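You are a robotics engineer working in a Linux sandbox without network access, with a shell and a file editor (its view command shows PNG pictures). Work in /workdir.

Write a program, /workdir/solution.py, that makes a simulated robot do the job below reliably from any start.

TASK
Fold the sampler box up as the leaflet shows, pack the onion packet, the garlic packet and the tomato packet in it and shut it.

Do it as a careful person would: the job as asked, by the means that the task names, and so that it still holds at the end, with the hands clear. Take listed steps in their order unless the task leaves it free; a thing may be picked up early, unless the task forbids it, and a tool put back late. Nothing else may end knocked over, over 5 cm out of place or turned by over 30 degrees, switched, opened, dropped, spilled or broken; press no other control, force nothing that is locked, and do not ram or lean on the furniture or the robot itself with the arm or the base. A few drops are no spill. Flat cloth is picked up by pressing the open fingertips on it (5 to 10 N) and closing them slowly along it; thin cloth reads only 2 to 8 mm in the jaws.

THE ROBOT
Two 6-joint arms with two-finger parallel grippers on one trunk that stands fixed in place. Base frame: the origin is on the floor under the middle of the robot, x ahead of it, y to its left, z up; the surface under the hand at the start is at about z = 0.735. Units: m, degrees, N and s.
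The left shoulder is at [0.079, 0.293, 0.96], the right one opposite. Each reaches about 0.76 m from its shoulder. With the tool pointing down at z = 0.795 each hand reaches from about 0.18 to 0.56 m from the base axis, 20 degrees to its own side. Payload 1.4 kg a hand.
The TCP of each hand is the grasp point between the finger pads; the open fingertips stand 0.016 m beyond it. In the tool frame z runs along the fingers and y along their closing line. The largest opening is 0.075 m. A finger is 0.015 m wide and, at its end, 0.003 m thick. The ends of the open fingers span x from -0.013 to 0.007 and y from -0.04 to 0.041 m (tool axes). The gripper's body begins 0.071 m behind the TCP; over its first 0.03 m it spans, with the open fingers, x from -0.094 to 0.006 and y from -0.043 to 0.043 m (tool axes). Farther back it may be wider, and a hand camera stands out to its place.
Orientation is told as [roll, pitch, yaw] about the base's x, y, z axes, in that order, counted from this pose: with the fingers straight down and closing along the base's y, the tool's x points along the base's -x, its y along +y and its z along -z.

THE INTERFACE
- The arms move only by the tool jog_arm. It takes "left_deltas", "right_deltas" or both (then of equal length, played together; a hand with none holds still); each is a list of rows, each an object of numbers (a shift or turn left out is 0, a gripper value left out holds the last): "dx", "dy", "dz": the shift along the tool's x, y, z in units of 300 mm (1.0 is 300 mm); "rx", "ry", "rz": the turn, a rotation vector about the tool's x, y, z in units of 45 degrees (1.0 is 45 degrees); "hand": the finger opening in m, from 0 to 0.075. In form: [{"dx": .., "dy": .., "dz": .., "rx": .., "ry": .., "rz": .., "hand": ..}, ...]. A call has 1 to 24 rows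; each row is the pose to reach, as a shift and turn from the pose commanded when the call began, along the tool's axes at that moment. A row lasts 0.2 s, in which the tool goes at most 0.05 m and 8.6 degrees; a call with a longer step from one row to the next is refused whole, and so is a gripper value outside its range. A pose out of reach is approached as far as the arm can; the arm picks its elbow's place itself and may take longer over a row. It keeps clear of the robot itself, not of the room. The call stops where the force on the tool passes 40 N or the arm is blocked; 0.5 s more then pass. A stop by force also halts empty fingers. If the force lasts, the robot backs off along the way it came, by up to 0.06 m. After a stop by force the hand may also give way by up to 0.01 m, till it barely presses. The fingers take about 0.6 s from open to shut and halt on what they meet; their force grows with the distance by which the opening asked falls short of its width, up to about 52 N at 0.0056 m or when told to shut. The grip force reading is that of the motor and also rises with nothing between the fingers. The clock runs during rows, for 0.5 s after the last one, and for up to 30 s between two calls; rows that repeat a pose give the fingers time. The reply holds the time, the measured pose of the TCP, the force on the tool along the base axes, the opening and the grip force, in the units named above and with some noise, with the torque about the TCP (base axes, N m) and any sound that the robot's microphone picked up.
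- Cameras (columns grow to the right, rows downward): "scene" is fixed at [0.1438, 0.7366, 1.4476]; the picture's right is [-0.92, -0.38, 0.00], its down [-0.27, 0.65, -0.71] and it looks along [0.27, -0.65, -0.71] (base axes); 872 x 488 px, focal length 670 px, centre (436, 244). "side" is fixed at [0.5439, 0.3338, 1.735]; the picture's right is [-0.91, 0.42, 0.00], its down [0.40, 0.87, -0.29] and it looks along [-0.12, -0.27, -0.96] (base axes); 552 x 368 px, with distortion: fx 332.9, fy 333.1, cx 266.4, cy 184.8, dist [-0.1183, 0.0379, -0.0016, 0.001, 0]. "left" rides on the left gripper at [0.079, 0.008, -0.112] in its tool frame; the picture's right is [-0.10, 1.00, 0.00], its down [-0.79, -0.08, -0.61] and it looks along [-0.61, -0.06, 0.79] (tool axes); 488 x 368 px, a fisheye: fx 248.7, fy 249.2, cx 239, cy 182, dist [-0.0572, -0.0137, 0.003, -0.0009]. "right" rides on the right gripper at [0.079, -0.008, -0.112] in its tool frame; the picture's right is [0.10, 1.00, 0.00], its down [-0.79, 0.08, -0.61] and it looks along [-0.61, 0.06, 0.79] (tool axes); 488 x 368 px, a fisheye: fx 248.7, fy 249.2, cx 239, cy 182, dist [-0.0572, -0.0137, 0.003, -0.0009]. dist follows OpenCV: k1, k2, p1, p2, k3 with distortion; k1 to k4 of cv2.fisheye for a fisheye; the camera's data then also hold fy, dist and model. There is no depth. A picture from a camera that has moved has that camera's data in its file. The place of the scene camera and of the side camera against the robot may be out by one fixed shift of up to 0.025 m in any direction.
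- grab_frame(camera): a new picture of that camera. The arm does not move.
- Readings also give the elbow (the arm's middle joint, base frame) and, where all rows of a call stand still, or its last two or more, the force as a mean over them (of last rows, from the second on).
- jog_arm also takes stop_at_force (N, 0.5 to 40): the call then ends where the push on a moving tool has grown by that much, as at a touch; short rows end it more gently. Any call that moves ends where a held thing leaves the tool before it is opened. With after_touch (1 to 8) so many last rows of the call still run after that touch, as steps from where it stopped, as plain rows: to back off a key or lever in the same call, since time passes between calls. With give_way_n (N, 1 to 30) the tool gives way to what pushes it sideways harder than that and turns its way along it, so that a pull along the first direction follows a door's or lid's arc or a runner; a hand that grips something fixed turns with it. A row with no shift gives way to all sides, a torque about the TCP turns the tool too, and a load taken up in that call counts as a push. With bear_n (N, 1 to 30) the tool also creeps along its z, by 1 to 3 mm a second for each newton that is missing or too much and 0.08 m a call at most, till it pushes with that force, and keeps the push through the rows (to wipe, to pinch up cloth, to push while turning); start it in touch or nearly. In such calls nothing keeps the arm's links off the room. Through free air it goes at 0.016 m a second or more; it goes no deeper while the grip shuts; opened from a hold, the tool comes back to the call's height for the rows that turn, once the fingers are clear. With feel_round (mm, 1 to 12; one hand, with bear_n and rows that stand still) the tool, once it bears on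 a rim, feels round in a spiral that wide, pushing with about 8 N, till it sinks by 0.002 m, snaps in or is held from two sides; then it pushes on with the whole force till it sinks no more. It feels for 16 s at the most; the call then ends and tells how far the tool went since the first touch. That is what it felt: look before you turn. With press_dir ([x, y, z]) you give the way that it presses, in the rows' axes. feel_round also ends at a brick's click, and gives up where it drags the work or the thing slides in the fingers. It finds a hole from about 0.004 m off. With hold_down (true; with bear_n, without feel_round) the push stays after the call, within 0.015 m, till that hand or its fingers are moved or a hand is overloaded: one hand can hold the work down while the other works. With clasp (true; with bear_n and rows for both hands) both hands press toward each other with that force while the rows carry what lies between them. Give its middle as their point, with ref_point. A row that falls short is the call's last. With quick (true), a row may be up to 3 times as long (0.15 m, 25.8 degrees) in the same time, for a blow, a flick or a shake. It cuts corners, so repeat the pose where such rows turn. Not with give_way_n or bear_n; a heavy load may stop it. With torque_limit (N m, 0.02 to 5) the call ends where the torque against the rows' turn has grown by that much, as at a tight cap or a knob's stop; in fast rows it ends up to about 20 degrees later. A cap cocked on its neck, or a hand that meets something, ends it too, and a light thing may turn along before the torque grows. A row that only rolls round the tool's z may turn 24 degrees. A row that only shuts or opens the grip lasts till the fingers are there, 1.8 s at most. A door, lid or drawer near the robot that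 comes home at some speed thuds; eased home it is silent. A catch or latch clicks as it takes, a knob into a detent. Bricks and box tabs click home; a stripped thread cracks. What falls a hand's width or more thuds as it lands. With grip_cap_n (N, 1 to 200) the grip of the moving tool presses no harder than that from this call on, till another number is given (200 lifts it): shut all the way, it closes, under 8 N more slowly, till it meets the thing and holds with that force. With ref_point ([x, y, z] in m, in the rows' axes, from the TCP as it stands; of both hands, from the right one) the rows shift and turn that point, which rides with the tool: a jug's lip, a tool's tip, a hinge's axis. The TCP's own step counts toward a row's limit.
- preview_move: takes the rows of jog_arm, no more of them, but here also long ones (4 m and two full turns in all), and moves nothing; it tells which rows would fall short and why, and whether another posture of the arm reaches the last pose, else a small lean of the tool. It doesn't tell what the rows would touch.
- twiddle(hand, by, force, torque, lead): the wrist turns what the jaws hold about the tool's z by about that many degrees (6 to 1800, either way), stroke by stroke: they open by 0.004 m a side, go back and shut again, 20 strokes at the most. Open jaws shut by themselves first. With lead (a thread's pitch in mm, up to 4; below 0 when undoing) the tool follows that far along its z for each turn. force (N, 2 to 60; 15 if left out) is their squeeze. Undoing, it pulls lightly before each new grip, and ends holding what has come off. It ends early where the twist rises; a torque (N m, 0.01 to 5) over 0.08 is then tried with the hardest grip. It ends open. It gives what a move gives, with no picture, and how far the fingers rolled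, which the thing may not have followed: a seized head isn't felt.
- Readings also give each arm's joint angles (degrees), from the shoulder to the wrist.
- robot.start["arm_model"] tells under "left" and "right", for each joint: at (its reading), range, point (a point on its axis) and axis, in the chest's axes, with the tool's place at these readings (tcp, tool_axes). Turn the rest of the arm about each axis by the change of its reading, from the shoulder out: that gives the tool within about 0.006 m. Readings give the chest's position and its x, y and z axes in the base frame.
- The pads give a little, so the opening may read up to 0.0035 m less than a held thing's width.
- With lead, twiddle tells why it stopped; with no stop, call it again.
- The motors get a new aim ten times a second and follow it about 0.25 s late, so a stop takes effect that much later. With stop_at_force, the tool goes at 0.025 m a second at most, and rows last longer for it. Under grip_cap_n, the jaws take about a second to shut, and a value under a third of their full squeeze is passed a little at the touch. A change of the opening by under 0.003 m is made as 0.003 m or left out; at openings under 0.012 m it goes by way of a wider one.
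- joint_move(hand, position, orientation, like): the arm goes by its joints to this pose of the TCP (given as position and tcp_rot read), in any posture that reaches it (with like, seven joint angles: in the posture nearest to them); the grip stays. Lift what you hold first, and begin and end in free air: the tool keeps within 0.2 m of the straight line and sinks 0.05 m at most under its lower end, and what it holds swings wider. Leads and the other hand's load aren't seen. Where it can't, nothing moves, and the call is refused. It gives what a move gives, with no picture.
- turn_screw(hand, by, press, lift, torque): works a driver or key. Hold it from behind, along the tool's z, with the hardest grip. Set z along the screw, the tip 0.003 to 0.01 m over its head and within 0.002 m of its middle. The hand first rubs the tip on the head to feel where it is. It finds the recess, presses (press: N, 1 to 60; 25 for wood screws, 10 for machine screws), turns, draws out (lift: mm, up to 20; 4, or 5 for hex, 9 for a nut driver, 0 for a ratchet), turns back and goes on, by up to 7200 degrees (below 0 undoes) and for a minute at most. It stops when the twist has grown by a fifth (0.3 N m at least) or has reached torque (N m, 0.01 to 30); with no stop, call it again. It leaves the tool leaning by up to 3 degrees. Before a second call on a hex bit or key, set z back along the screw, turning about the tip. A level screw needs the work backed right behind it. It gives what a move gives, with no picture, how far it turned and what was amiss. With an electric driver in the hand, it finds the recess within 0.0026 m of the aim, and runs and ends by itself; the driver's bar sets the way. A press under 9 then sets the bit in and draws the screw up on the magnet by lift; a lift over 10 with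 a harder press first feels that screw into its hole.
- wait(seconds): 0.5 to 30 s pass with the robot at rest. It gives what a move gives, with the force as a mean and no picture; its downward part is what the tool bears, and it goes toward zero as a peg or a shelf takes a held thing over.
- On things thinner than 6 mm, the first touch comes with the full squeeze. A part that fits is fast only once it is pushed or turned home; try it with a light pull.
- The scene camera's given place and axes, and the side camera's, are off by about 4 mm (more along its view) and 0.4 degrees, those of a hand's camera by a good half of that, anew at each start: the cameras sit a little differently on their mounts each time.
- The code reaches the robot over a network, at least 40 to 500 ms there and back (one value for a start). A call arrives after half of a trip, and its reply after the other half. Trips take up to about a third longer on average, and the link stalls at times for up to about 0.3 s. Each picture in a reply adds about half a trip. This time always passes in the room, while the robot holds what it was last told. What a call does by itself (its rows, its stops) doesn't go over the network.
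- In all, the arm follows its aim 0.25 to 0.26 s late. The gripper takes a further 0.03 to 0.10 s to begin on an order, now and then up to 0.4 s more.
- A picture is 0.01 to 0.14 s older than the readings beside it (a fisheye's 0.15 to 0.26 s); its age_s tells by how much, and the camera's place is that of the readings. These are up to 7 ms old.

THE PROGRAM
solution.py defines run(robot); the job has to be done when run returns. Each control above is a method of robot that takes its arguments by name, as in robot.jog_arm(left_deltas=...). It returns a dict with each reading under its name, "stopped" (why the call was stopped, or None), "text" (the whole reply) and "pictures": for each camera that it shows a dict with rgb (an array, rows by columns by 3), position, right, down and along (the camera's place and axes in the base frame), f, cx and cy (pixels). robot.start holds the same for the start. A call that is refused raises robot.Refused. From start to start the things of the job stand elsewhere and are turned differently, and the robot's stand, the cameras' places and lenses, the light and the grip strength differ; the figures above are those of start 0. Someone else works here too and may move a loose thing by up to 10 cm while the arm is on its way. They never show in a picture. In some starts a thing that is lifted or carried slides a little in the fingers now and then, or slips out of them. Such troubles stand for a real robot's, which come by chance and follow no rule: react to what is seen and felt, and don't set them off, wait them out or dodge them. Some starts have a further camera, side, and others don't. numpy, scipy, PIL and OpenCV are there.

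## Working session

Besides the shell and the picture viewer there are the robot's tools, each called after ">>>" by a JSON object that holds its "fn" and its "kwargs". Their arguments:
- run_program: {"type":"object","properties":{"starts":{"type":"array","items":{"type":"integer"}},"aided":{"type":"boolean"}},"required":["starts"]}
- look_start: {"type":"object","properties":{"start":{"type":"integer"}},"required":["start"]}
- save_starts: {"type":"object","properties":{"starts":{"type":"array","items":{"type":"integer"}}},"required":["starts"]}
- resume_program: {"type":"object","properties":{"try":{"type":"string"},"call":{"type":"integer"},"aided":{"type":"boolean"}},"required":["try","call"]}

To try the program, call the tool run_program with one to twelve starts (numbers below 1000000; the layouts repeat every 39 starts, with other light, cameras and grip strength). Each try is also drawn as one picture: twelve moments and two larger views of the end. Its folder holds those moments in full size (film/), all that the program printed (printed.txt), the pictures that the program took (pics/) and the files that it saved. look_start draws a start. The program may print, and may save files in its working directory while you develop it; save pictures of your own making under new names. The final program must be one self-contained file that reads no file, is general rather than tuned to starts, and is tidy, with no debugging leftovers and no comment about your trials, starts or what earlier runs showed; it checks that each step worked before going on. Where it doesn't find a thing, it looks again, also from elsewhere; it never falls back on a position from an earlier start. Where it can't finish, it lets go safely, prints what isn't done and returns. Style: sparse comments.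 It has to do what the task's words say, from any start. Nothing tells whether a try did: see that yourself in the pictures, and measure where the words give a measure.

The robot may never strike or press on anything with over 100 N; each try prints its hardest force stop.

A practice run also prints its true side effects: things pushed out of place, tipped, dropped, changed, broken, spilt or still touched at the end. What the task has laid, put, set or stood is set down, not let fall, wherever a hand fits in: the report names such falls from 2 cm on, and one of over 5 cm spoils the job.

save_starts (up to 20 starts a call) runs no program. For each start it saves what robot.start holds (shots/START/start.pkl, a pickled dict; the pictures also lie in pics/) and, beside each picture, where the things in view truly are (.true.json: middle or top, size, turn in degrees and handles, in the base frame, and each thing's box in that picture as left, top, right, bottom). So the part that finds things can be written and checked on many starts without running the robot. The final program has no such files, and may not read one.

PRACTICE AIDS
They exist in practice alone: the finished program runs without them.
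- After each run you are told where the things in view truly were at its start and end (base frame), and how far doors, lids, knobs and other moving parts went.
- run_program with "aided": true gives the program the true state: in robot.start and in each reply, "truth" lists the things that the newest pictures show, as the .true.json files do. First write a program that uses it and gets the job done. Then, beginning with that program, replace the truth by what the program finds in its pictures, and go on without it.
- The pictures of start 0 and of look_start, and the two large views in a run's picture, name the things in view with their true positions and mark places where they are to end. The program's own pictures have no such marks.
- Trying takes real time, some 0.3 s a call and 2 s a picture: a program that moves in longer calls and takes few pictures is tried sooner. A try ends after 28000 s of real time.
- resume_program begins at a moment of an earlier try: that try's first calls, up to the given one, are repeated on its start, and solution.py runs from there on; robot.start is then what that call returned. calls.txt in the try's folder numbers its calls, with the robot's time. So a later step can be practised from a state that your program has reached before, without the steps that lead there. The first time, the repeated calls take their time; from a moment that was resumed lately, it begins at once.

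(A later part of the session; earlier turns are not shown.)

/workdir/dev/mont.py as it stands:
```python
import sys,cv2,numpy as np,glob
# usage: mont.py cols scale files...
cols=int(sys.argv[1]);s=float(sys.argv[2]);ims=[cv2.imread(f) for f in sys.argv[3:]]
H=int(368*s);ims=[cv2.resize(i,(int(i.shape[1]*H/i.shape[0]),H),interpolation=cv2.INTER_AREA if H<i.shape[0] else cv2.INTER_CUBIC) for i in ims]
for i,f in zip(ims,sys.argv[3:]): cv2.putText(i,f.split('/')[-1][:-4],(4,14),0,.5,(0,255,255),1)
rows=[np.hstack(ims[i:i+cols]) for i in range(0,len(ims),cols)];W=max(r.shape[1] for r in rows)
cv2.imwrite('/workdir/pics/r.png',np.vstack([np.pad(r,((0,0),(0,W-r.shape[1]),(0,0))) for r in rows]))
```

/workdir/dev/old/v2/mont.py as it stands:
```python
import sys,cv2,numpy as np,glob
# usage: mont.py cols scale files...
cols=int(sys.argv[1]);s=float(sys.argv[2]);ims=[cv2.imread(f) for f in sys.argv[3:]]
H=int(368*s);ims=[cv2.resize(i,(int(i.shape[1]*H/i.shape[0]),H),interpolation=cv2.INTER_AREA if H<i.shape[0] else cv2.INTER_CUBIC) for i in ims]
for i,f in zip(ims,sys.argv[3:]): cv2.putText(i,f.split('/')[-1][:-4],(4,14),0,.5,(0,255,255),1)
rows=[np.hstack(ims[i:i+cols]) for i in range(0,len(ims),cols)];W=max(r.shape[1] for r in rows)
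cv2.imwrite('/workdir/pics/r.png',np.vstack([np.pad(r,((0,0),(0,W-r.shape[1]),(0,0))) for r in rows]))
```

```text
start 5: the program ran to its end; ended at 57 s after 36 calls; force stops 0; side effects: none; picture: runs/063_start5/film.png
truly, at the start (base frame, m): sampler box middle [0.344, 0.185, 0.736], turned -21.0 degrees; onion packet middle [0.32, -0.313, 0.751], turned 64.0 degrees; sampler box inside top [0.344, 0.187, 0.738], turned -21.0 degrees; garlic packet middle [0.355, -0.232, 0.751], turned 67.0 degrees; tomato packet middle [0.389, -0.152, 0.751], turned 70.0 degrees; sampler box wall top middle [0.3, 0.074, 0.736], turned to -0.0 degrees (shut 90.0, open 0.0); sampler box front wall middle [0.31, 0.099, 0.736], turned to -0.0 degrees (shut 90.0, open 0.0); sampler box inner wall middle [0.291, 0.049, 0.736], turned to 0.0 degrees (shut 90.0, open 0.0); sampler box left front ear middle [0.198, 0.141, 0.736], turned to -0.0 degrees (shut 90.0, open 0.0); packet tray middle [0.355, -0.232, 0.74], turned -23.0 degrees; sampler box left side middle [0.232, 0.229, 0.736], turned to 0.0 degrees (shut 90.0, open 0.0); sampler box right front ear middle [0.421, 0.054, 0.736], turned to -0.0 degrees (shut 90.0, open 0.0); sampler box right side middle [0.456, 0.142, 0.736], turned to 0.0 degrees (shut 90.0, open 0.0); sampler box back wall middle [0.377, 0.272, 0.736], turned to -0.0 degrees (shut 90.0, open 0.0); sampler box left back ear middle [0.265, 0.315, 0.736], turned to 0.0 degrees (shut 90.0, open 0.0); sampler box right back ear middle [0.489, 0.228, 0.736], turned to 0.0 degrees (shut 90.0, open 0.0)
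truly, at the end (base frame, m): sampler box middle [0.344, 0.185, 0.736], turned -21.0 degrees; onion packet middle [0.32, -0.313, 0.751], turned 64.0 degrees; sampler box inside top [0.344, 0.187, 0.738], turned -21.0 degrees; garlic packet middle [0.355, -0.232, 0.751], turned 67.0 degrees; tomato packet middle [0.389, -0.152, 0.751], turned 70.0 degrees; packet tray middle [0.355, -0.232, 0.74], turned -23.0 degrees; sampler box right front ear middle [0.421, 0.054, 0.736], turned to -0.0 degrees (shut 90.0, open 0.0); sampler box left back ear middle [0.265, 0.315, 0.736], turned to 0.0 degrees (shut 90.0, open 0.0); sampler box left lid wing middle [0.308, 0.396, 0.736], turned to 0.0 degrees (shut 90.0, open 0.0); sampler box inner wall middle [0.291, 0.049, 0.736], turned to 0.0 degrees (shut 90.0, open 0.0); sampler box back wall middle [0.377, 0.272, 0.736], turned to -0.0 degrees (shut 90.0, open 0.0); sampler box lid middle [0.409, 0.354, 0.736], turned to -0.0 degrees (shut 90.0, open 0.0); sampler box wall top middle [0.3, 0.074, 0.736], turned to -0.0 degrees (shut 90.0, open 0.0); sampler box left side middle [0.232, 0.229, 0.736], turned to 0.0 degrees (shut 90.0, open 0.0); sampler box front wall middle [0.31, 0.099, 0.736], turned to -0.0 degrees (shut 90.0, open 0.0); sampler box lid flap middle [0.439, 0.431, 0.736], turned to 0.0 degrees (shut 90.0, open 0.0)
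truly, parts that move: sampler box wall top turns from 90 (shut) to 0 (open) degrees: -0 at the start, -0 to -0 on the way, -0 at the end; sampler box front wall turns from 90 (shut) to 0 (open) degrees: -0 at the start, -0 to -0 on the way, -0 at the end; sampler box inner wall turns from 90 (shut) to 0 (open) degrees: 0 at the start, 0 to 0 on the way, 0 at the end; sampler box left front ear turns from 90 (shut) to 0 (open) degrees: -0 at the start, -0 to -0 on the way, -0 at the end; sampler box left side turns from 90 (shut) to 0 (open) degrees: 0 at the start, 0 to 0 on the way, 0 at the end; sampler box right front ear turns from 90 (shut) to 0 (open) degrees: -0 at the start, -0 to -0 on the way, -0 at the end; sampler box right side turns from 90 (shut) to 0 (open) degrees: 0 at the start, 0 to 0 on the way, 0 at the end; sampler box back wall turns from 90 (shut) to 0 (open) degrees: -0 at the start, -0 to -0 on the way, -0 at the end

start 7: the program ran to its end; ended at 62 s after 36 calls; force stops 0; side effects: none; picture: runs/063_start7/film.png
truly, at the start (base frame, m): sampler box middle [0.417, 0.075, 0.736], turned -94.0 degrees; onion packet middle [0.438, -0.274, 0.751], turned 18.0 degrees; sampler box inside top [0.419, 0.075, 0.738], turned -94.0 degrees; garlic packet middle [0.52, -0.243, 0.751], turned 21.0 degrees; tomato packet middle [0.602, -0.212, 0.751], turned 24.0 degrees; sampler box front wall middle [0.325, 0.082, 0.736], turned to -0.0 degrees (shut 90.0, open 0.0); sampler box wall top middle [0.298, 0.084, 0.736], turned to -0.0 degrees (shut 90.0, open 0.0); sampler box inner wall middle [0.271, 0.086, 0.736], turned to 0.0 degrees (shut 90.0, open 0.0); sampler box right front ear middle [0.314, -0.038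, 0.736], turned to -0.0 degrees (shut 90.0, open 0.0); sampler box right side middle [0.408, -0.045, 0.736], turned to 0.0 degrees (shut 90.0, open 0.0); sampler box left front ear middle [0.331, 0.202, 0.736], turned to -0.0 degrees (shut 90.0, open 0.0); sampler box left side middle [0.426, 0.195, 0.736], turned to 0.0 degrees (shut 90.0, open 0.0); packet tray middle [0.52, -0.243, 0.74], turned -69.0 degrees; sampler box back wall middle [0.51, 0.068, 0.736], turned to -0.0 degrees (shut 90.0, open 0.0); sampler box right back ear middle [0.5, -0.051, 0.736], turned to 0.0 degrees (shut 90.0, open 0.0); sampler box left back ear middle [0.518, 0.188, 0.736], turned to 0.0 degrees (shut 90.0, open 0.0)
truly, at the end (base frame, m): sampler box middle [0.417, 0.075, 0.736], turned -94.0 degrees; onion packet middle [0.438, -0.274, 0.751], turned 18.0 degrees; sampler box inside top [0.419, 0.075, 0.738], turned -94.0 degrees; garlic packet middle [0.52, -0.243, 0.751], turned 21.0 degrees; tomato packet middle [0.602, -0.212, 0.751], turned 24.0 degrees; packet tray middle [0.52, -0.243, 0.74], turned -69.0 degrees; sampler box right lid wing middle [0.592, -0.048, 0.736], turned to 0.0 degrees (shut 90.0, open 0.0); sampler box right back ear middle [0.5, -0.051, 0.736], turned to 0.0 degrees (shut 90.0, open 0.0); sampler box right side middle [0.408, -0.045, 0.736], turned to 0.0 degrees (shut 90.0, open 0.0); sampler box left front ear middle [0.331, 0.202, 0.736], turned to -0.0 degrees (shut 90.0, open 0.0); sampler box lid middle [0.597, 0.062, 0.736], turned to -0.0 degrees (shut 90.0, open 0.0); sampler box lid flap middle [0.68, 0.056, 0.736], turned to 0.0 degrees (shut 90.0, open 0.0); sampler box back wall middle [0.51, 0.068, 0.736], turned to -0.0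 degrees (shut 90.0, open 0.0); sampler box left side middle [0.426, 0.195, 0.736], turned to 0.0 degrees (shut 90.0, open 0.0); sampler box right front ear middle [0.314, -0.038, 0.736], turned to -0.0 degrees (shut 90.0, open 0.0); sampler box inner wall middle [0.271, 0.086, 0.736], turned to 0.0 degrees (shut 90.0, open 0.0)
truly, parts that move: sampler box front wall turns from 90 (shut) to 0 (open) degrees: -0 at the start, -0 to -0 on the way, -0 at the end; sampler box wall top turns from 90 (shut) to 0 (open) degrees: -0 at the start, -0 to -0 on the way, -0 at the end; sampler box inner wall turns from 90 (shut) to 0 (open) degrees: 0 at the start, 0 to 0 on the way, 0 at the end; sampler box right front ear turns from 90 (shut) to 0 (open) degrees: -0 at the start, -0 to -0 on the way, -0 at the end; sampler box right side turns from 90 (shut) to 0 (open) degrees: 0 at the start, 0 to 0 on the way, 0 at the end; sampler box left front ear turns from 90 (shut) to 0 (open) degrees: -0 at the start, -0 to -0 on the way, -0 at the end; sampler box left side turns from 90 (shut) to 0 (open) degrees: 0 at the start, 0 to 0 on the way, 0 at the end; sampler box back wall turns from 90 (shut) to 0 (open) degrees: -0 at the start, -0 to -0 on the way, -0 at the end

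start 10: the program ran to its end; ended at 63 s after 37 calls; force stops 0; side effects: none; picture: runs/063_start10/film.png
truly, at the start (base frame, m): sampler box middle [0.534, 0.25, 0.736], turned 38.0 degrees; onion packet middle [0.376, -0.172, 0.751], turned 27.0 degrees; sampler box inside top [0.533, 0.251, 0.738], turned 38.0 degrees; garlic packet middle [0.452, -0.127, 0.751], turned 30.0 degrees; tomato packet middle [0.528, -0.083, 0.751], turned 33.0 degrees; sampler box left back ear middle [0.383, 0.248, 0.736], turned to 0.0 degrees (shut 90.0, open 0.0); sampler box left lid wing middle [0.335, 0.325, 0.736], turned to 0.0 degrees (shut 90.0, open 0.0); sampler box left side middle [0.44, 0.175, 0.736], turned to 0.0 degrees (shut 90.0, open 0.0); sampler box back wall middle [0.477, 0.323, 0.736], turned to -0.0 degrees (shut 90.0, open 0.0); sampler box lid middle [0.422, 0.391, 0.736], turned to -0.0 degrees (shut 90.0, open 0.0); sampler box left front ear middle [0.499, 0.101, 0.736], turned to -0.0 degrees (shut 90.0, open 0.0); sampler box lid flap middle [0.371, 0.456, 0.736], turned to 0.0 degrees (shut 90.0, open 0.0); sampler box front wall middle [0.592, 0.177, 0.736], turned to -0.0 degrees (shut 90.0, open 0.0); sampler box wall top middle [0.609, 0.156, 0.736], turned to -0.0 degrees (shut 90.0, open 0.0); sampler box right back ear middle [0.571, 0.397, 0.736], turned to 0.0 degrees (shut 90.0, open 0.0); sampler box right lid wing middle [0.506, 0.462, 0.736], turned to 0.0 degrees (shut 90.0, open 0.0)
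truly, at the end (base frame, m): sampler box middle [0.534, 0.25, 0.736], turned 38.0 degrees; onion packet middle [0.376, -0.172, 0.751], turned 27.0 degrees; sampler box inside top [0.533, 0.251, 0.738], turned 38.0 degrees; garlic packet middle [0.452, -0.127, 0.751], turned 30.0 degrees; tomato packet middle [0.528, -0.083, 0.751], turned 33.0 degrees; packet tray middle [0.452, -0.127, 0.74], turned -60.0 degrees; sampler box left front ear middle [0.499, 0.101, 0.736], turned to -0.0 degrees (shut 90.0, open 0.0); sampler box left lid wing middle [0.335, 0.325, 0.736], turned to 0.0 degrees (shut 90.0, open 0.0); sampler box left back ear middle [0.383, 0.248, 0.736], turned to 0.0 degrees (shut 90.0, open 0.0); sampler box lid middle [0.422, 0.391, 0.736], turned to -0.0 degrees (shut 90.0, open 0.0); sampler box lid flap middle [0.371, 0.456, 0.736], turned to 0.0 degrees (shut 90.0, open 0.0); sampler box inner wall middle [0.625, 0.136, 0.736], turned to 0.0 degrees (shut 90.0, open 0.0); sampler box wall top middle [0.609, 0.156, 0.736], turned to -0.0 degrees (shut 90.0, open 0.0); sampler box back wall middle [0.477, 0.323, 0.736], turned to -0.0 degrees (shut 90.0, open 0.0); sampler box left side middle [0.44, 0.175, 0.736], turned to 0.0 degrees (shut 90.0, open 0.0); sampler box front wall middle [0.592, 0.177, 0.736], turned to -0.0 degrees (shut 90.0, open 0.0)
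truly, parts that move: sampler box left back ear turns from 90 (shut) to 0 (open) degrees: 0 at the start, 0 to 0 on the way, 0 at the end; sampler box left lid wing turns from 90 (shut) to 0 (open) degrees: 0 at the start, 0 to 0 on the way, 0 at the end; sampler box left side turns from 90 (shut) to 0 (open) degrees: 0 at the start, 0 to 0 on the way, 0 at the end; sampler box back wall turns from 90 (shut) to 0 (open) degrees: -0 at the start, -0 to -0 on the way, -0 at the end; sampler box lid turns from 90 (shut) to 0 (open) degrees: -0 at the start, -0 to -0 on the way, -0 at the end; sampler box left front ear turns from 90 (shut) to 0 (open) degrees: -0 at the start, -0 to -0 on the way, -0 at the end; sampler box lid flap turns from 90 (shut) to 0 (open) degrees: 0 at the start, 0 to 0 on the way, 0 at the end; sampler box front wall turns from 90 (shut) to 0 (open) degrees: -0 at the start, -0 to -0 on the way, -0 at the end

start 12: the program ran to its end; ended at 71 s after 36 calls; force stops 0; side effects: none; picture: runs/063_start12/film.png
truly, at the start (base frame, m): sampler box middle [0.357, 0.224, 0.736], turned -102.0 degrees; onion packet middle [0.334, -0.236, 0.751], turned 106.0 degrees; sampler box inside top [0.359, 0.224, 0.738], turned -102.0 degrees; garlic packet middle [0.305, -0.153, 0.751], turned 109.0 degrees; tomato packet middle [0.277, -0.07, 0.751], turned 112.0 degrees; sampler box front wall middle [0.266, 0.243, 0.736], turned to -0.0 degrees (shut 90.0, open 0.0); sampler box wall top middle [0.24, 0.248, 0.736], turned to -0.0 degrees (shut 90.0, open 0.0); sampler box inner wall middle [0.214, 0.253, 0.736], turned to 0.0 degrees (shut 90.0, open 0.0); packet tray middle [0.305, -0.153, 0.74], turned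 19.0 degrees; sampler box right side middle [0.333, 0.106, 0.736], turned to 0.0 degrees (shut 90.0, open 0.0); sampler box left side middle [0.381, 0.342, 0.736], turned to 0.0 degrees (shut 90.0, open 0.0); sampler box back wall middle [0.448, 0.205, 0.736], turned to -0.0 degrees (shut 90.0, open 0.0); sampler box right front ear middle [0.24, 0.125, 0.736], turned to -0.0 degrees (shut 90.0, open 0.0); sampler box left front ear middle [0.288, 0.361, 0.736], turned to -0.0 degrees (shut 90.0, open 0.0); sampler box right back ear middle [0.423, 0.088, 0.736], turned to 0.0 degrees (shut 90.0, open 0.0); sampler box left back ear middle [0.471, 0.323, 0.736], turned to 0.0 degrees (shut 90.0, open 0.0)
truly, at the end (base frame, m): sampler box middle [0.357, 0.224, 0.736], turned -102.0 degrees; onion packet middle [0.334, -0.236, 0.751], turned 106.0 degrees; sampler box inside top [0.359, 0.224, 0.738], turned -102.0 degrees; garlic packet middle [0.305, -0.153, 0.751], turned 109.0 degrees; tomato packet middle [0.277, -0.07, 0.751], turned 112.0 degrees; packet tray middle [0.305, -0.153, 0.74], turned 19.0 degrees; sampler box right side middle [0.333, 0.106, 0.736], turned to 0.0 degrees (shut 90.0, open 0.0); sampler box right front ear middle [0.24, 0.125, 0.736], turned to -0.0 degrees (shut 90.0, open 0.0); sampler box left front ear middle [0.288, 0.361, 0.736], turned to -0.0 degrees (shut 90.0, open 0.0); sampler box right back ear middle [0.423, 0.088, 0.736], turned to 0.0 degrees (shut 90.0, open 0.0); sampler box left side middle [0.381, 0.342, 0.736], turned to 0.0 degrees (shut 90.0, open 0.0); sampler box front wall middle [0.266, 0.243, 0.736], turned to -0.0 degrees (shut 90.0, open 0.0); sampler box wall top middle [0.24, 0.248, 0.736], turned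 to -0.0 degrees (shut 90.0, open 0.0); sampler box inner wall middle [0.214, 0.253, 0.736], turned to 0.0 degrees (shut 90.0, open 0.0); sampler box left back ear middle [0.471, 0.323, 0.736], turned to 0.0 degrees (shut 90.0, open 0.0); sampler box right lid wing middle [0.514, 0.08, 0.736], turned to 0.0 degrees (shut 90.0, open 0.0)
truly, parts that move: sampler box front wall turns from 90 (shut) to 0 (open) degrees: -0 at the start, -0 to -0 on the way, -0 at the end; sampler box wall top turns from 90 (shut) to 0 (open) degrees: -0 at the start, -0 to -0 on the way, -0 at the end; sampler box inner wall turns from 90 (shut) to 0 (open) degrees: 0 at the start, 0 to 0 on the way, 0 at the end; sampler box right side turns from 90 (shut) to 0 (open) degrees: 0 at the start, 0 to 0 on the way, 0 at the end; sampler box left side turns from 90 (shut) to 0 (open) degrees: 0 at the start, 0 to 0 on the way, 0 at the end; sampler box back wall turns from 90 (shut) to 0 (open) degrees: -0 at the start, -0 to -0 on the way, -0 at the end; sampler box right front ear turns from 90 (shut) to 0 (open) degrees: -0 at the start, -0 to -0 on the way, -0 at the end; sampler box left front ear turns from 90 (shut) to 0 (open) degrees: -0 at the start, -0 to -0 on the way, -0 at the end

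start 14: the program ran to its end; ended at 58 s after 36 calls; force stops 0; side effects: none; picture: runs/063_start14/film.png
truly, at the start (base frame, m): sampler box middle [0.346, 0.069, 0.736], turned 9.0 degrees; onion packet middle [0.443, -0.171, 0.751], turned -114.0 degrees; sampler box inside top [0.346, 0.07, 0.738], turned 9.0 degrees; garlic packet middle [0.412, -0.254, 0.751], turned -111.0 degrees; tomato packet middle [0.381, -0.336, 0.751], turned -108.0 degrees; sampler box left side middle [0.228, 0.049, 0.736], turned to 0.0 degrees (shut 90.0, open 0.0); sampler box left front ear middle [0.243, -0.044, 0.736], turned to -0.0 degrees (shut 90.0, open 0.0); sampler box front wall middle [0.361, -0.023, 0.736], turned to -0.0 degrees (shut 90.0, open 0.0); sampler box left back ear middle [0.213, 0.14, 0.736], turned to 0.0 degrees (shut 90.0, open 0.0); packet tray middle [0.412, -0.254, 0.74], turned 159.0 degrees; sampler box wall top middle [0.366, -0.049, 0.736], turned to -0.0 degrees (shut 90.0, open 0.0); sampler box back wall middle [0.331, 0.16, 0.736], turned to -0.0 degrees (shut 90.0, open 0.0); sampler box inner wall middle [0.37, -0.075, 0.736], turned to 0.0 degrees (shut 90.0, open 0.0); sampler box right side middle [0.465, 0.088, 0.736], turned to 0.0 degrees (shut 90.0, open 0.0); sampler box left lid wing middle [0.208, 0.232, 0.736], turned to 0.0 degrees (shut 90.0, open 0.0); sampler box right front ear middle [0.48, -0.005, 0.736], turned to -0.0 degrees (shut 90.0, open 0.0)
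truly, at the end (base frame, m): sampler box middle [0.346, 0.069, 0.736], turned 9.0 degrees; onion packet middle [0.443, -0.171, 0.751], turned -114.0 degrees; sampler box inside top [0.346, 0.07, 0.738], turned 9.0 degrees; garlic packet middle [0.412, -0.254, 0.751], turned -111.0 degrees; tomato packet middle [0.381, -0.336, 0.751], turned -108.0 degrees; packet tray middle [0.412, -0.254, 0.74], turned 159.0 degrees; sampler box lid flap middle [0.303, 0.329, 0.736], turned to 0.0 degrees (shut 90.0, open 0.0); sampler box lid middle [0.317, 0.247, 0.736], turned to -0.0 degrees (shut 90.0, open 0.0); sampler box inner wall middle [0.37, -0.075, 0.736], turned to 0.0 degrees (shut 90.0, open 0.0); sampler box left lid wing middle [0.208, 0.232, 0.736], turned to 0.0 degrees (shut 90.0, open 0.0); sampler box right lid wing middle [0.425, 0.267, 0.736], turned to 0.0 degrees (shut 90.0, open 0.0); sampler box back wall middle [0.331, 0.16, 0.736], turned to -0.0 degrees (shut 90.0, open 0.0); sampler box wall top middle [0.366, -0.049, 0.736], turned to -0.0 degrees (shut 90.0, open 0.0); sampler box left back ear middle [0.213, 0.14, 0.736], turned to 0.0 degrees (shut 90.0, open 0.0); sampler box right back ear middle [0.45, 0.179, 0.736], turned to 0.0 degrees (shut 90.0, open 0.0); sampler box front wall middle [0.361, -0.023, 0.736], turned to -0.0 degrees (shut 90.0, open 0.0)
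truly, parts that move: sampler box left side turns from 90 (shut) to 0 (open) degrees: 0 at the start, 0 to 0 on the way, 0 at the end; sampler box left front ear turns from 90 (shut) to 0 (open) degrees: -0 at the start, -0 to -0 on the way, -0 at the end; sampler box front wall turns from 90 (shut) to 0 (open) degrees: -0 at the start, -0 to -0 on the way, -0 at the end; sampler box left back ear turns from 90 (shut) to 0 (open) degrees: 0 at the start, 0 to 0 on the way, 0 at the end; sampler box wall top turns from 90 (shut) to 0 (open) degrees: -0 at the start, -0 to -0 on the way, -0 at the end; sampler box back wall turns from 90 (shut) to 0 (open) degrees: -0 at the start, -0 to -0 on the way, -0 at the end; sampler box inner wall turns from 90 (shut) to 0 (open) degrees: 0 at the start, 0 to 0 on the way, 0 at the end; sampler box right side turns from 90 (shut) to 0 (open) degrees: 0 at the start, 0 to 0 on the way, 0 at the end

start 22: the program ran to its end; ended at 59 s after 36 calls; force stops 0; side effects: none; picture: runs/063_start22/film.png
truly, at the start (base frame, m): sampler box middle [0.524, 0.219, 0.736], turned -37.0 degrees; onion packet middle [0.43, -0.214, 0.751], turned 82.0 degrees; sampler box inside top [0.525, 0.221, 0.738], turned -37.0 degrees; garlic packet middle [0.438, -0.126, 0.751], turned 85.0 degrees; tomato packet middle [0.446, -0.039, 0.751], turned 88.0 degrees; sampler box left front ear middle [0.371, 0.215, 0.736], turned to -0.0 degrees (shut 90.0, open 0.0); sampler box left side middle [0.428, 0.291, 0.736], turned to 0.0 degrees (shut 90.0, open 0.0); sampler box wall top middle [0.453, 0.123, 0.736], turned to -0.0 degrees (shut 90.0, open 0.0); sampler box front wall middle [0.469, 0.145, 0.736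], turned to -0.0 degrees (shut 90.0, open 0.0); sampler box inner wall middle [0.437, 0.102, 0.736], turned to 0.0 degrees (shut 90.0, open 0.0); sampler box left back ear middle [0.483, 0.365, 0.736], turned to 0.0 degrees (shut 90.0, open 0.0); sampler box back wall middle [0.58, 0.294, 0.736], turned to -0.0 degrees (shut 90.0, open 0.0); sampler box right front ear middle [0.564, 0.072, 0.736], turned to -0.0 degrees (shut 90.0, open 0.0); sampler box right side middle [0.621, 0.148, 0.736], turned to 0.0 degrees (shut 90.0, open 0.0); sampler box left lid wing middle [0.545, 0.432, 0.736], turned to 0.0 degrees (shut 90.0, open 0.0); sampler box lid middle [0.632, 0.364, 0.736], turned to -0.0 degrees (shut 90.0, open 0.0)
truly, at the end (base frame, m): sampler box middle [0.524, 0.219, 0.736], turned -37.0 degrees; onion packet middle [0.43, -0.214, 0.751], turned 82.0 degrees; sampler box inside top [0.525, 0.221, 0.738], turned -37.0 degrees; garlic packet middle [0.438, -0.126, 0.751], turned 85.0 degrees; tomato packet middle [0.446, -0.039, 0.751], turned 88.0 degrees; packet tray middle [0.438, -0.126, 0.74], turned -5.0 degrees; sampler box inner wall middle [0.437, 0.102, 0.736], turned to 0.0 degrees (shut 90.0, open 0.0); sampler box wall top middle [0.453, 0.123, 0.736], turned to -0.0 degrees (shut 90.0, open 0.0); sampler box right front ear middle [0.564, 0.072, 0.736], turned to -0.0 degrees (shut 90.0, open 0.0); sampler box front wall middle [0.469, 0.145, 0.736], turned to -0.0 degrees (shut 90.0, open 0.0); sampler box left front ear middle [0.371, 0.215, 0.736], turned to -0.0 degrees (shut 90.0, open 0.0); sampler box left side middle [0.428, 0.291, 0.736], turned to 0.0 degrees (shut 90.0, open 0.0); sampler box right side middle [0.621,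 0.148, 0.736], turned to 0.0 degrees (shut 90.0, open 0.0); sampler box left back ear middle [0.483, 0.365, 0.736], turned to 0.0 degrees (shut 90.0, open 0.0); sampler box left lid wing middle [0.545, 0.432, 0.736], turned to 0.0 degrees (shut 90.0, open 0.0); sampler box back wall middle [0.58, 0.294, 0.736], turned to -0.0 degrees (shut 90.0, open 0.0)
truly, parts that move: sampler box left front ear turns from 90 (shut) to 0 (open) degrees: -0 at the start, -0 to -0 on the way, -0 at the end; sampler box left side turns from 90 (shut) to 0 (open) degrees: 0 at the start, 0 to 0 on the way, 0 at the end; sampler box wall top turns from 90 (shut) to 0 (open) degrees: -0 at the start, -0 to -0 on the way, -0 at the end; sampler box front wall turns from 90 (shut) to 0 (open) degrees: -0 at the start, -0 to -0 on the way, -0 at the end; sampler box inner wall turns from 90 (shut) to 0 (open) degrees: 0 at the start, 0 to 0 on the way, 0 at the end; sampler box left back ear turns from 90 (shut) to 0 (open) degrees: 0 at the start, 0 to 0 on the way, 0 at the end; sampler box back wall turns from 90 (shut) to 0 (open) degrees: -0 at the start, -0 to -0 on the way, -0 at the end; sampler box right front ear turns from 90 (shut) to 0 (open) degrees: -0 at the start, -0 to -0 on the way, -0 at the end

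start 26: the program ran to its end; ended at 68 s after 36 calls; force stops 0; side effects: none; picture: runs/063_start26/film.png
truly, at the start (base frame, m): sampler box middle [0.332, 0.078, 0.736], turned -137.0 degrees; onion packet middle [0.453, -0.453, 0.751], turned 104.0 degrees; sampler box inside top [0.333, 0.077, 0.738], turned -137.0 degrees; garlic packet middle [0.428, -0.368, 0.751], turned 107.0 degrees; tomato packet middle [0.403, -0.284, 0.751], turned 110.0 degrees; sampler box right side middle [0.244, -0.004, 0.736], turned to 0.0 degrees (shut 90.0, open 0.0); sampler box right back ear middle [0.306, -0.071, 0.736], turned to 0.0 degrees (shut 90.0, open 0.0); sampler box right front ear middle [0.18, 0.066, 0.736], turned to -0.0 degrees (shut 90.0, open 0.0); sampler box back wall middle [0.395, 0.01, 0.736], turned to -0.0 degrees (shut 90.0, open 0.0); packet tray middle [0.428, -0.368, 0.74], turned 17.0 degrees; sampler box right lid wing middle [0.376, -0.131, 0.736], turned to 0.0 degrees (shut 90.0, open 0.0); sampler box front wall middle [0.269, 0.146, 0.736], turned to -0.0 degrees (shut 90.0, open 0.0); sampler box lid middle [0.454, -0.055, 0.736], turned to -0.0 degrees (shut 90.0, open 0.0); sampler box wall top middle [0.251, 0.166, 0.736], turned to -0.0 degrees (shut 90.0, open 0.0); sampler box inner wall middle [0.233, 0.185, 0.736], turned to 0.0 degrees (shut 90.0, open 0.0); sampler box left side middle [0.421, 0.159, 0.736], turned to 0.0 degrees (shut 90.0, open 0.0)
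truly, at the end (base frame, m): sampler box middle [0.332, 0.078, 0.736], turned -137.0 degrees; onion packet middle [0.453, -0.453, 0.751], turned 104.0 degrees; sampler box inside top [0.333, 0.077, 0.738], turned -137.0 degrees; garlic packet middle [0.428, -0.368, 0.751], turned 107.0 degrees; tomato packet middle [0.403, -0.284, 0.751], turned 110.0 degrees; packet tray middle [0.428, -0.368, 0.74], turned 17.0 degrees; sampler box right lid wing middle [0.376, -0.131, 0.736], turned to 0.0 degrees (shut 90.0, open 0.0); sampler box lid flap middle [0.511, -0.116, 0.736], turned to 0.0 degrees (shut 90.0, open 0.0); sampler box right back ear middle [0.306, -0.071, 0.736], turned to 0.0 degrees (shut 90.0, open 0.0); sampler box lid middle [0.454, -0.055, 0.736], turned to -0.0 degrees (shut 90.0, open 0.0); sampler box left front ear middle [0.356, 0.229, 0.736], turned to -0.0 degrees (shut 90.0, open 0.0); sampler box inner wall middle [0.233, 0.185, 0.736], turned to 0.0 degrees (shut 90.0, open 0.0); sampler box wall top middle [0.251, 0.166, 0.736], turned to -0.0 degrees (shut 90.0, open 0.0); sampler box front wall middle [0.269, 0.146, 0.736], turned to -0.0 degrees (shut 90.0, open 0.0); sampler box back wall middle [0.395, 0.01, 0.736], turned to -0.0 degrees (shut 90.0, open 0.0); sampler box left side middle [0.421, 0.159, 0.736], turned to 0.0 degrees (shut 90.0, open 0.0)
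truly, parts that move: sampler box right side turns from 90 (shut) to 0 (open) degrees: 0 at the start, 0 to 0 on the way, 0 at the end; sampler box right back ear turns from 90 (shut) to 0 (open) degrees: 0 at the start, 0 to 0 on the way, 0 at the end; sampler box right front ear turns from 90 (shut) to 0 (open) degrees: -0 at the start, -0 to -0 on the way, -0 at the end; sampler box back wall turns from 90 (shut) to 0 (open) degrees: -0 at the start, -0 to -0 on the way, -0 at the end; sampler box right lid wing turns from 90 (shut) to 0 (open) degrees: 0 at the start, 0 to 0 on the way, 0 at the end; sampler box front wall turns from 90 (shut) to 0 (open) degrees: -0 at the start, -0 to -0 on the way, -0 at the end; sampler box lid turns from 90 (shut) to 0 (open) degrees: -0 at the start, -0 to -0 on the way, -0 at the end; sampler box wall top turns from 90 (shut) to 0 (open) degrees: -0 at the start, -0 to -0 on the way, -0 at the end

start 28: the program ran to its end; ended at 65 s after 36 calls; force stops 0; side effects: none; picture: runs/063_start28/film.png
truly, at the start (base frame, m): sampler box middle [0.464, 0.077, 0.736], turned -81.0 degrees; onion packet middle [0.678, -0.231, 0.751], turned -116.0 degrees; sampler box inside top [0.465, 0.078, 0.738], turned -81.0 degrees; garlic packet middle [0.644, -0.312, 0.751], turned -113.0 degrees; tomato packet middle [0.61, -0.393, 0.751], turned -110.0 degrees; sampler box inner wall middle [0.319, 0.054, 0.736], turned to -0.0 degrees (shut 90.0, open 0.0); sampler box wall top middle [0.345, 0.058, 0.736], turned to -0.0 degrees (shut 90.0, open 0.0); sampler box front wall middle [0.372, 0.062, 0.736], turned to -0.0 degrees (shut 90.0, open 0.0); sampler box right front ear middle [0.389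, -0.056, 0.736], turned to -0.0 degrees (shut 90.0, open 0.0); sampler box left front ear middle [0.35, 0.18, 0.736], turned to -0.0 degrees (shut 90.0, open 0.0); sampler box right side middle [0.483, -0.041, 0.736], turned to 0.0 degrees (shut 90.0, open 0.0); sampler box left side middle [0.444, 0.196, 0.736], turned to 0.0 degrees (shut 90.0, open 0.0); sampler box back wall middle [0.555, 0.093, 0.736], turned to -0.0 degrees (shut 90.0, open 0.0); sampler box right back ear middle [0.574, -0.026, 0.736], turned to 0.0 degrees (shut 90.0, open 0.0); sampler box left back ear middle [0.535, 0.211, 0.736], turned to 0.0 degrees (shut 90.0, open 0.0); sampler box lid middle [0.641, 0.107, 0.736], turned to -0.0 degrees (shut 90.0, open 0.0)
truly, at the end (base frame, m): sampler box middle [0.464, 0.077, 0.736], turned -81.0 degrees; onion packet middle [0.678, -0.231, 0.751], turned -116.0 degrees; sampler box inside top [0.465, 0.078, 0.738], turned -81.0 degrees; garlic packet middle [0.644, -0.312, 0.751], turned -113.0 degrees; tomato packet middle [0.61, -0.393, 0.751], turned -110.0 degrees; packet tray middle [0.644, -0.312, 0.74], turned 157.0 degrees; sampler box left front ear middle [0.35, 0.18, 0.736], turned to -0.0 degrees (shut 90.0, open 0.0); sampler box left side middle [0.444, 0.196, 0.736], turned to 0.0 degrees (shut 90.0, open 0.0); sampler box left back ear middle [0.535, 0.211, 0.736], turned to 0.0 degrees (shut 90.0, open 0.0); sampler box wall top middle [0.345, 0.058, 0.736], turned to -0.0 degrees (shut 90.0, open 0.0); sampler box inner wall middle [0.319, 0.054, 0.736], turned to -0.0 degrees (shut 90.0, open 0.0); sampler box front wall middle [0.372, 0.062, 0.736], turned to -0.0 degrees (shut 90.0, open 0.0); sampler box right back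 ear middle [0.574, -0.026, 0.736], turned to 0.0 degrees (shut 90.0, open 0.0); sampler box right side middle [0.483, -0.041, 0.736], turned to 0.0 degrees (shut 90.0, open 0.0); sampler box right lid wing middle [0.662, -0.001, 0.736], turned to 0.0 degrees (shut 90.0, open 0.0); zip bag carton middle [1.02, -0.41, 0.77], turned -84.0 degrees
truly, parts that move: sampler box inner wall turns from 90 (shut) to 0 (open) degrees: -0 at the start, -0 to -0 on the way, -0 at the end; sampler box wall top turns from 90 (shut) to 0 (open) degrees: -0 at the start, -0 to -0 on the way, -0 at the end; sampler box front wall turns from 90 (shut) to 0 (open) degrees: -0 at the start, -0 to -0 on the way, -0 at the end; sampler box right front ear turns from 90 (shut) to 0 (open) degrees: -0 at the start, -0 to -0 on the way, -0 at the end; sampler box left front ear turns from 90 (shut) to 0 (open) degrees: -0 at the start, -0 to -0 on the way, -0 at the end; sampler box right side turns from 90 (shut) to 0 (open) degrees: 0 at the start, 0 to 0 on the way, 0 at the end; sampler box left side turns from 90 (shut) to 0 (open) degrees: 0 at the start, 0 to 0 on the way, 0 at the end; sampler box back wall turns from 90 (shut) to 0 (open) degrees: -0 at the start, -0 to -0 on the way, -0 at the end

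start 37: the program ran to its end; ended at 59 s after 36 calls; force stops 0; side effects: none; picture: runs/063_start37/film.png
truly, at the start (base frame, m): sampler box middle [0.445, 0.328, 0.736], turned 16.0 degrees; onion packet middle [0.542, -0.14, 0.751], turned 64.0 degrees; sampler box inside top [0.444, 0.329, 0.738], turned 16.0 degrees; garlic packet middle [0.577, -0.06, 0.751], turned 67.0 degrees; tomato packet middle [0.611, 0.021, 0.751], turned 70.0 degrees; sampler box left front ear middle [0.356, 0.203, 0.736], turned to -0.0 degrees (shut 90.0, open 0.0); sampler box left side middle [0.329, 0.294, 0.736], turned to 0.0 degrees (shut 90.0, open 0.0); sampler box wall top middle [0.478, 0.213, 0.736], turned to -0.0 degrees (shut 90.0, open 0.0); sampler box inner wall middle [0.486, 0.188, 0.736], turned to -0.0 degrees (shut 90.0, open 0.0); sampler box front wall middle [0.471, 0.239, 0.736], turned to -0.0 degrees (shut 90.0, open 0.0); sampler box left back ear middle [0.303, 0.382, 0.736], turned to 0.0 degrees (shut 90.0, open 0.0); sampler box back wall middle [0.418, 0.417, 0.736], turned to -0.0 degrees (shut 90.0, open 0.0); sampler box right front ear middle [0.587, 0.271, 0.736], turned to -0.0 degrees (shut 90.0, open 0.0); sampler box left lid wing middle [0.288, 0.473, 0.736], turned to 0.0 degrees (shut 90.0, open 0.0); sampler box right side middle [0.56, 0.362, 0.736], turned to 0.0 degrees (shut 90.0, open 0.0); packet tray middle [0.577, -0.06, 0.74], turned -23.0 degrees
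truly, at the end (base frame, m): sampler box middle [0.445, 0.328, 0.736], turned 16.0 degrees; onion packet middle [0.542, -0.14, 0.751], turned 64.0 degrees; sampler box inside top [0.444, 0.329, 0.738], turned 16.0 degrees; garlic packet middle [0.577, -0.06, 0.751], turned 67.0 degrees; tomato packet middle [0.611, 0.021, 0.751], turned 70.0 degrees; packet tray middle [0.577, -0.06, 0.74], turned -23.0 degrees; sampler box inner wall middle [0.486, 0.188, 0.736], turned to -0.0 degrees (shut 90.0, open 0.0); sampler box left back ear middle [0.303, 0.382, 0.736], turned to 0.0 degrees (shut 90.0, open 0.0); sampler box left side middle [0.329, 0.294, 0.736], turned to 0.0 degrees (shut 90.0, open 0.0); sampler box wall top middle [0.478, 0.213, 0.736], turned to -0.0 degrees (shut 90.0, open 0.0); sampler box left lid wing middle [0.288, 0.473, 0.736], turned to 0.0 degrees (shut 90.0, open 0.0); sampler box left front ear middle [0.356, 0.203, 0.736], turned to -0.0 degrees (shut 90.0, open 0.0); sampler box back wall middle [0.418, 0.417, 0.736], turned to -0.0 degrees (shut 90.0, open 0.0); sampler box front wall middle [0.471, 0.239, 0.736], turned to -0.0 degrees (shut 90.0, open 0.0); sampler box lid middle [0.394, 0.501, 0.736], turned to -0.0 degrees (shut 90.0, open 0.0); sampler box right front ear middle [0.587, 0.271, 0.736], turned to -0.0 degrees (shut 90.0, open 0.0)
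truly, parts that move: sampler box left front ear turns from 90 (shut) to 0 (open) degrees: -0 at the start, -0 to -0 on the way, -0 at the end; sampler box left side turns from 90 (shut) to 0 (open) degrees: 0 at the start, 0 to 0 on the way, 0 at the end; sampler box wall top turns from 90 (shut) to 0 (open) degrees: -0 at the start, -0 to -0 on the way, -0 at the end; sampler box inner wall turns from 90 (shut) to 0 (open) degrees: -0 at the start, -0 to -0 on the way, -0 at the end; sampler box front wall turns from 90 (shut) to 0 (open) degrees: -0 at the start, -0 to -0 on the way, -0 at the end; sampler box left back ear turns from 90 (shut) to 0 (open) degrees: 0 at the start, 0 to 0 on the way, 0 at the end; sampler box back wall turns from 90 (shut) to 0 (open) degrees: -0 at the start, -0 to -0 on the way, -0 at the end; sampler box right front ear turns from 90 (shut) to 0 (open) degrees: -0 at the start, -0 to -0 on the way, -0 at the end
```

```bash
cd /workdir/dev; for d in ../runs/063_*; do echo $d $(grep -v mark $d/log.txt | tr '\n' ' ' | cut -c1-200); done; ls ../runs/063_start0/pics/*.png | xargs -n1 basename | tr '\n' ' '; python3 mont.py 4 1.2 $(for s in 0 3 12 28; do ls ../runs/063_start$s/pics/*right.png | tail -3; ls ../runs/063_start$s/pics/*scene.png | tail -1; done)
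```

```text
../runs/063_start0 survey | 281,179,736,-93,0 err -10,3,-2
../runs/063_start10 survey | 534,250,736,38,0 err 6,6,8
../runs/063_start12 survey | 357,224,736,-102,0 err 4,2,8
../runs/063_start14 survey | 346,69,736,9,0 err -1,-1,0
../runs/063_start2 survey | 478,220,736,-34,0 err 6,-5,-2
../runs/063_start22 survey | 524,219,736,-37,0 err 16,4,4
../runs/063_start26 survey | 332,78,736,-137,0 err 10,0,-2
../runs/063_start28 survey | 464,77,736,-81,0 err 0,2,6
../runs/063_start3 survey | 476,-72,736,-36,0 err 1,11,8
../runs/063_start37 survey | 445,328,736,16,0 err 12,-1,5
../runs/063_start5 survey | 344,185,736,-21,0 err -3,1,-5
../runs/063_start7 survey | 417,75,736,-94,0 err 11,-9,-6
000_left.png 000_right.png 000_scene.png 000_side.png 003_left.png 004_right.png 006_scene.png 007_side.png 009_left.png 012_left.png 016_left.png 019_left.png 021_right.png 024_right.png 028_right.png 031_right.png 033_left.png 035_right.png 036_scene.png 037_side.png 039_right.png 042_right.png 044_right.png 
```

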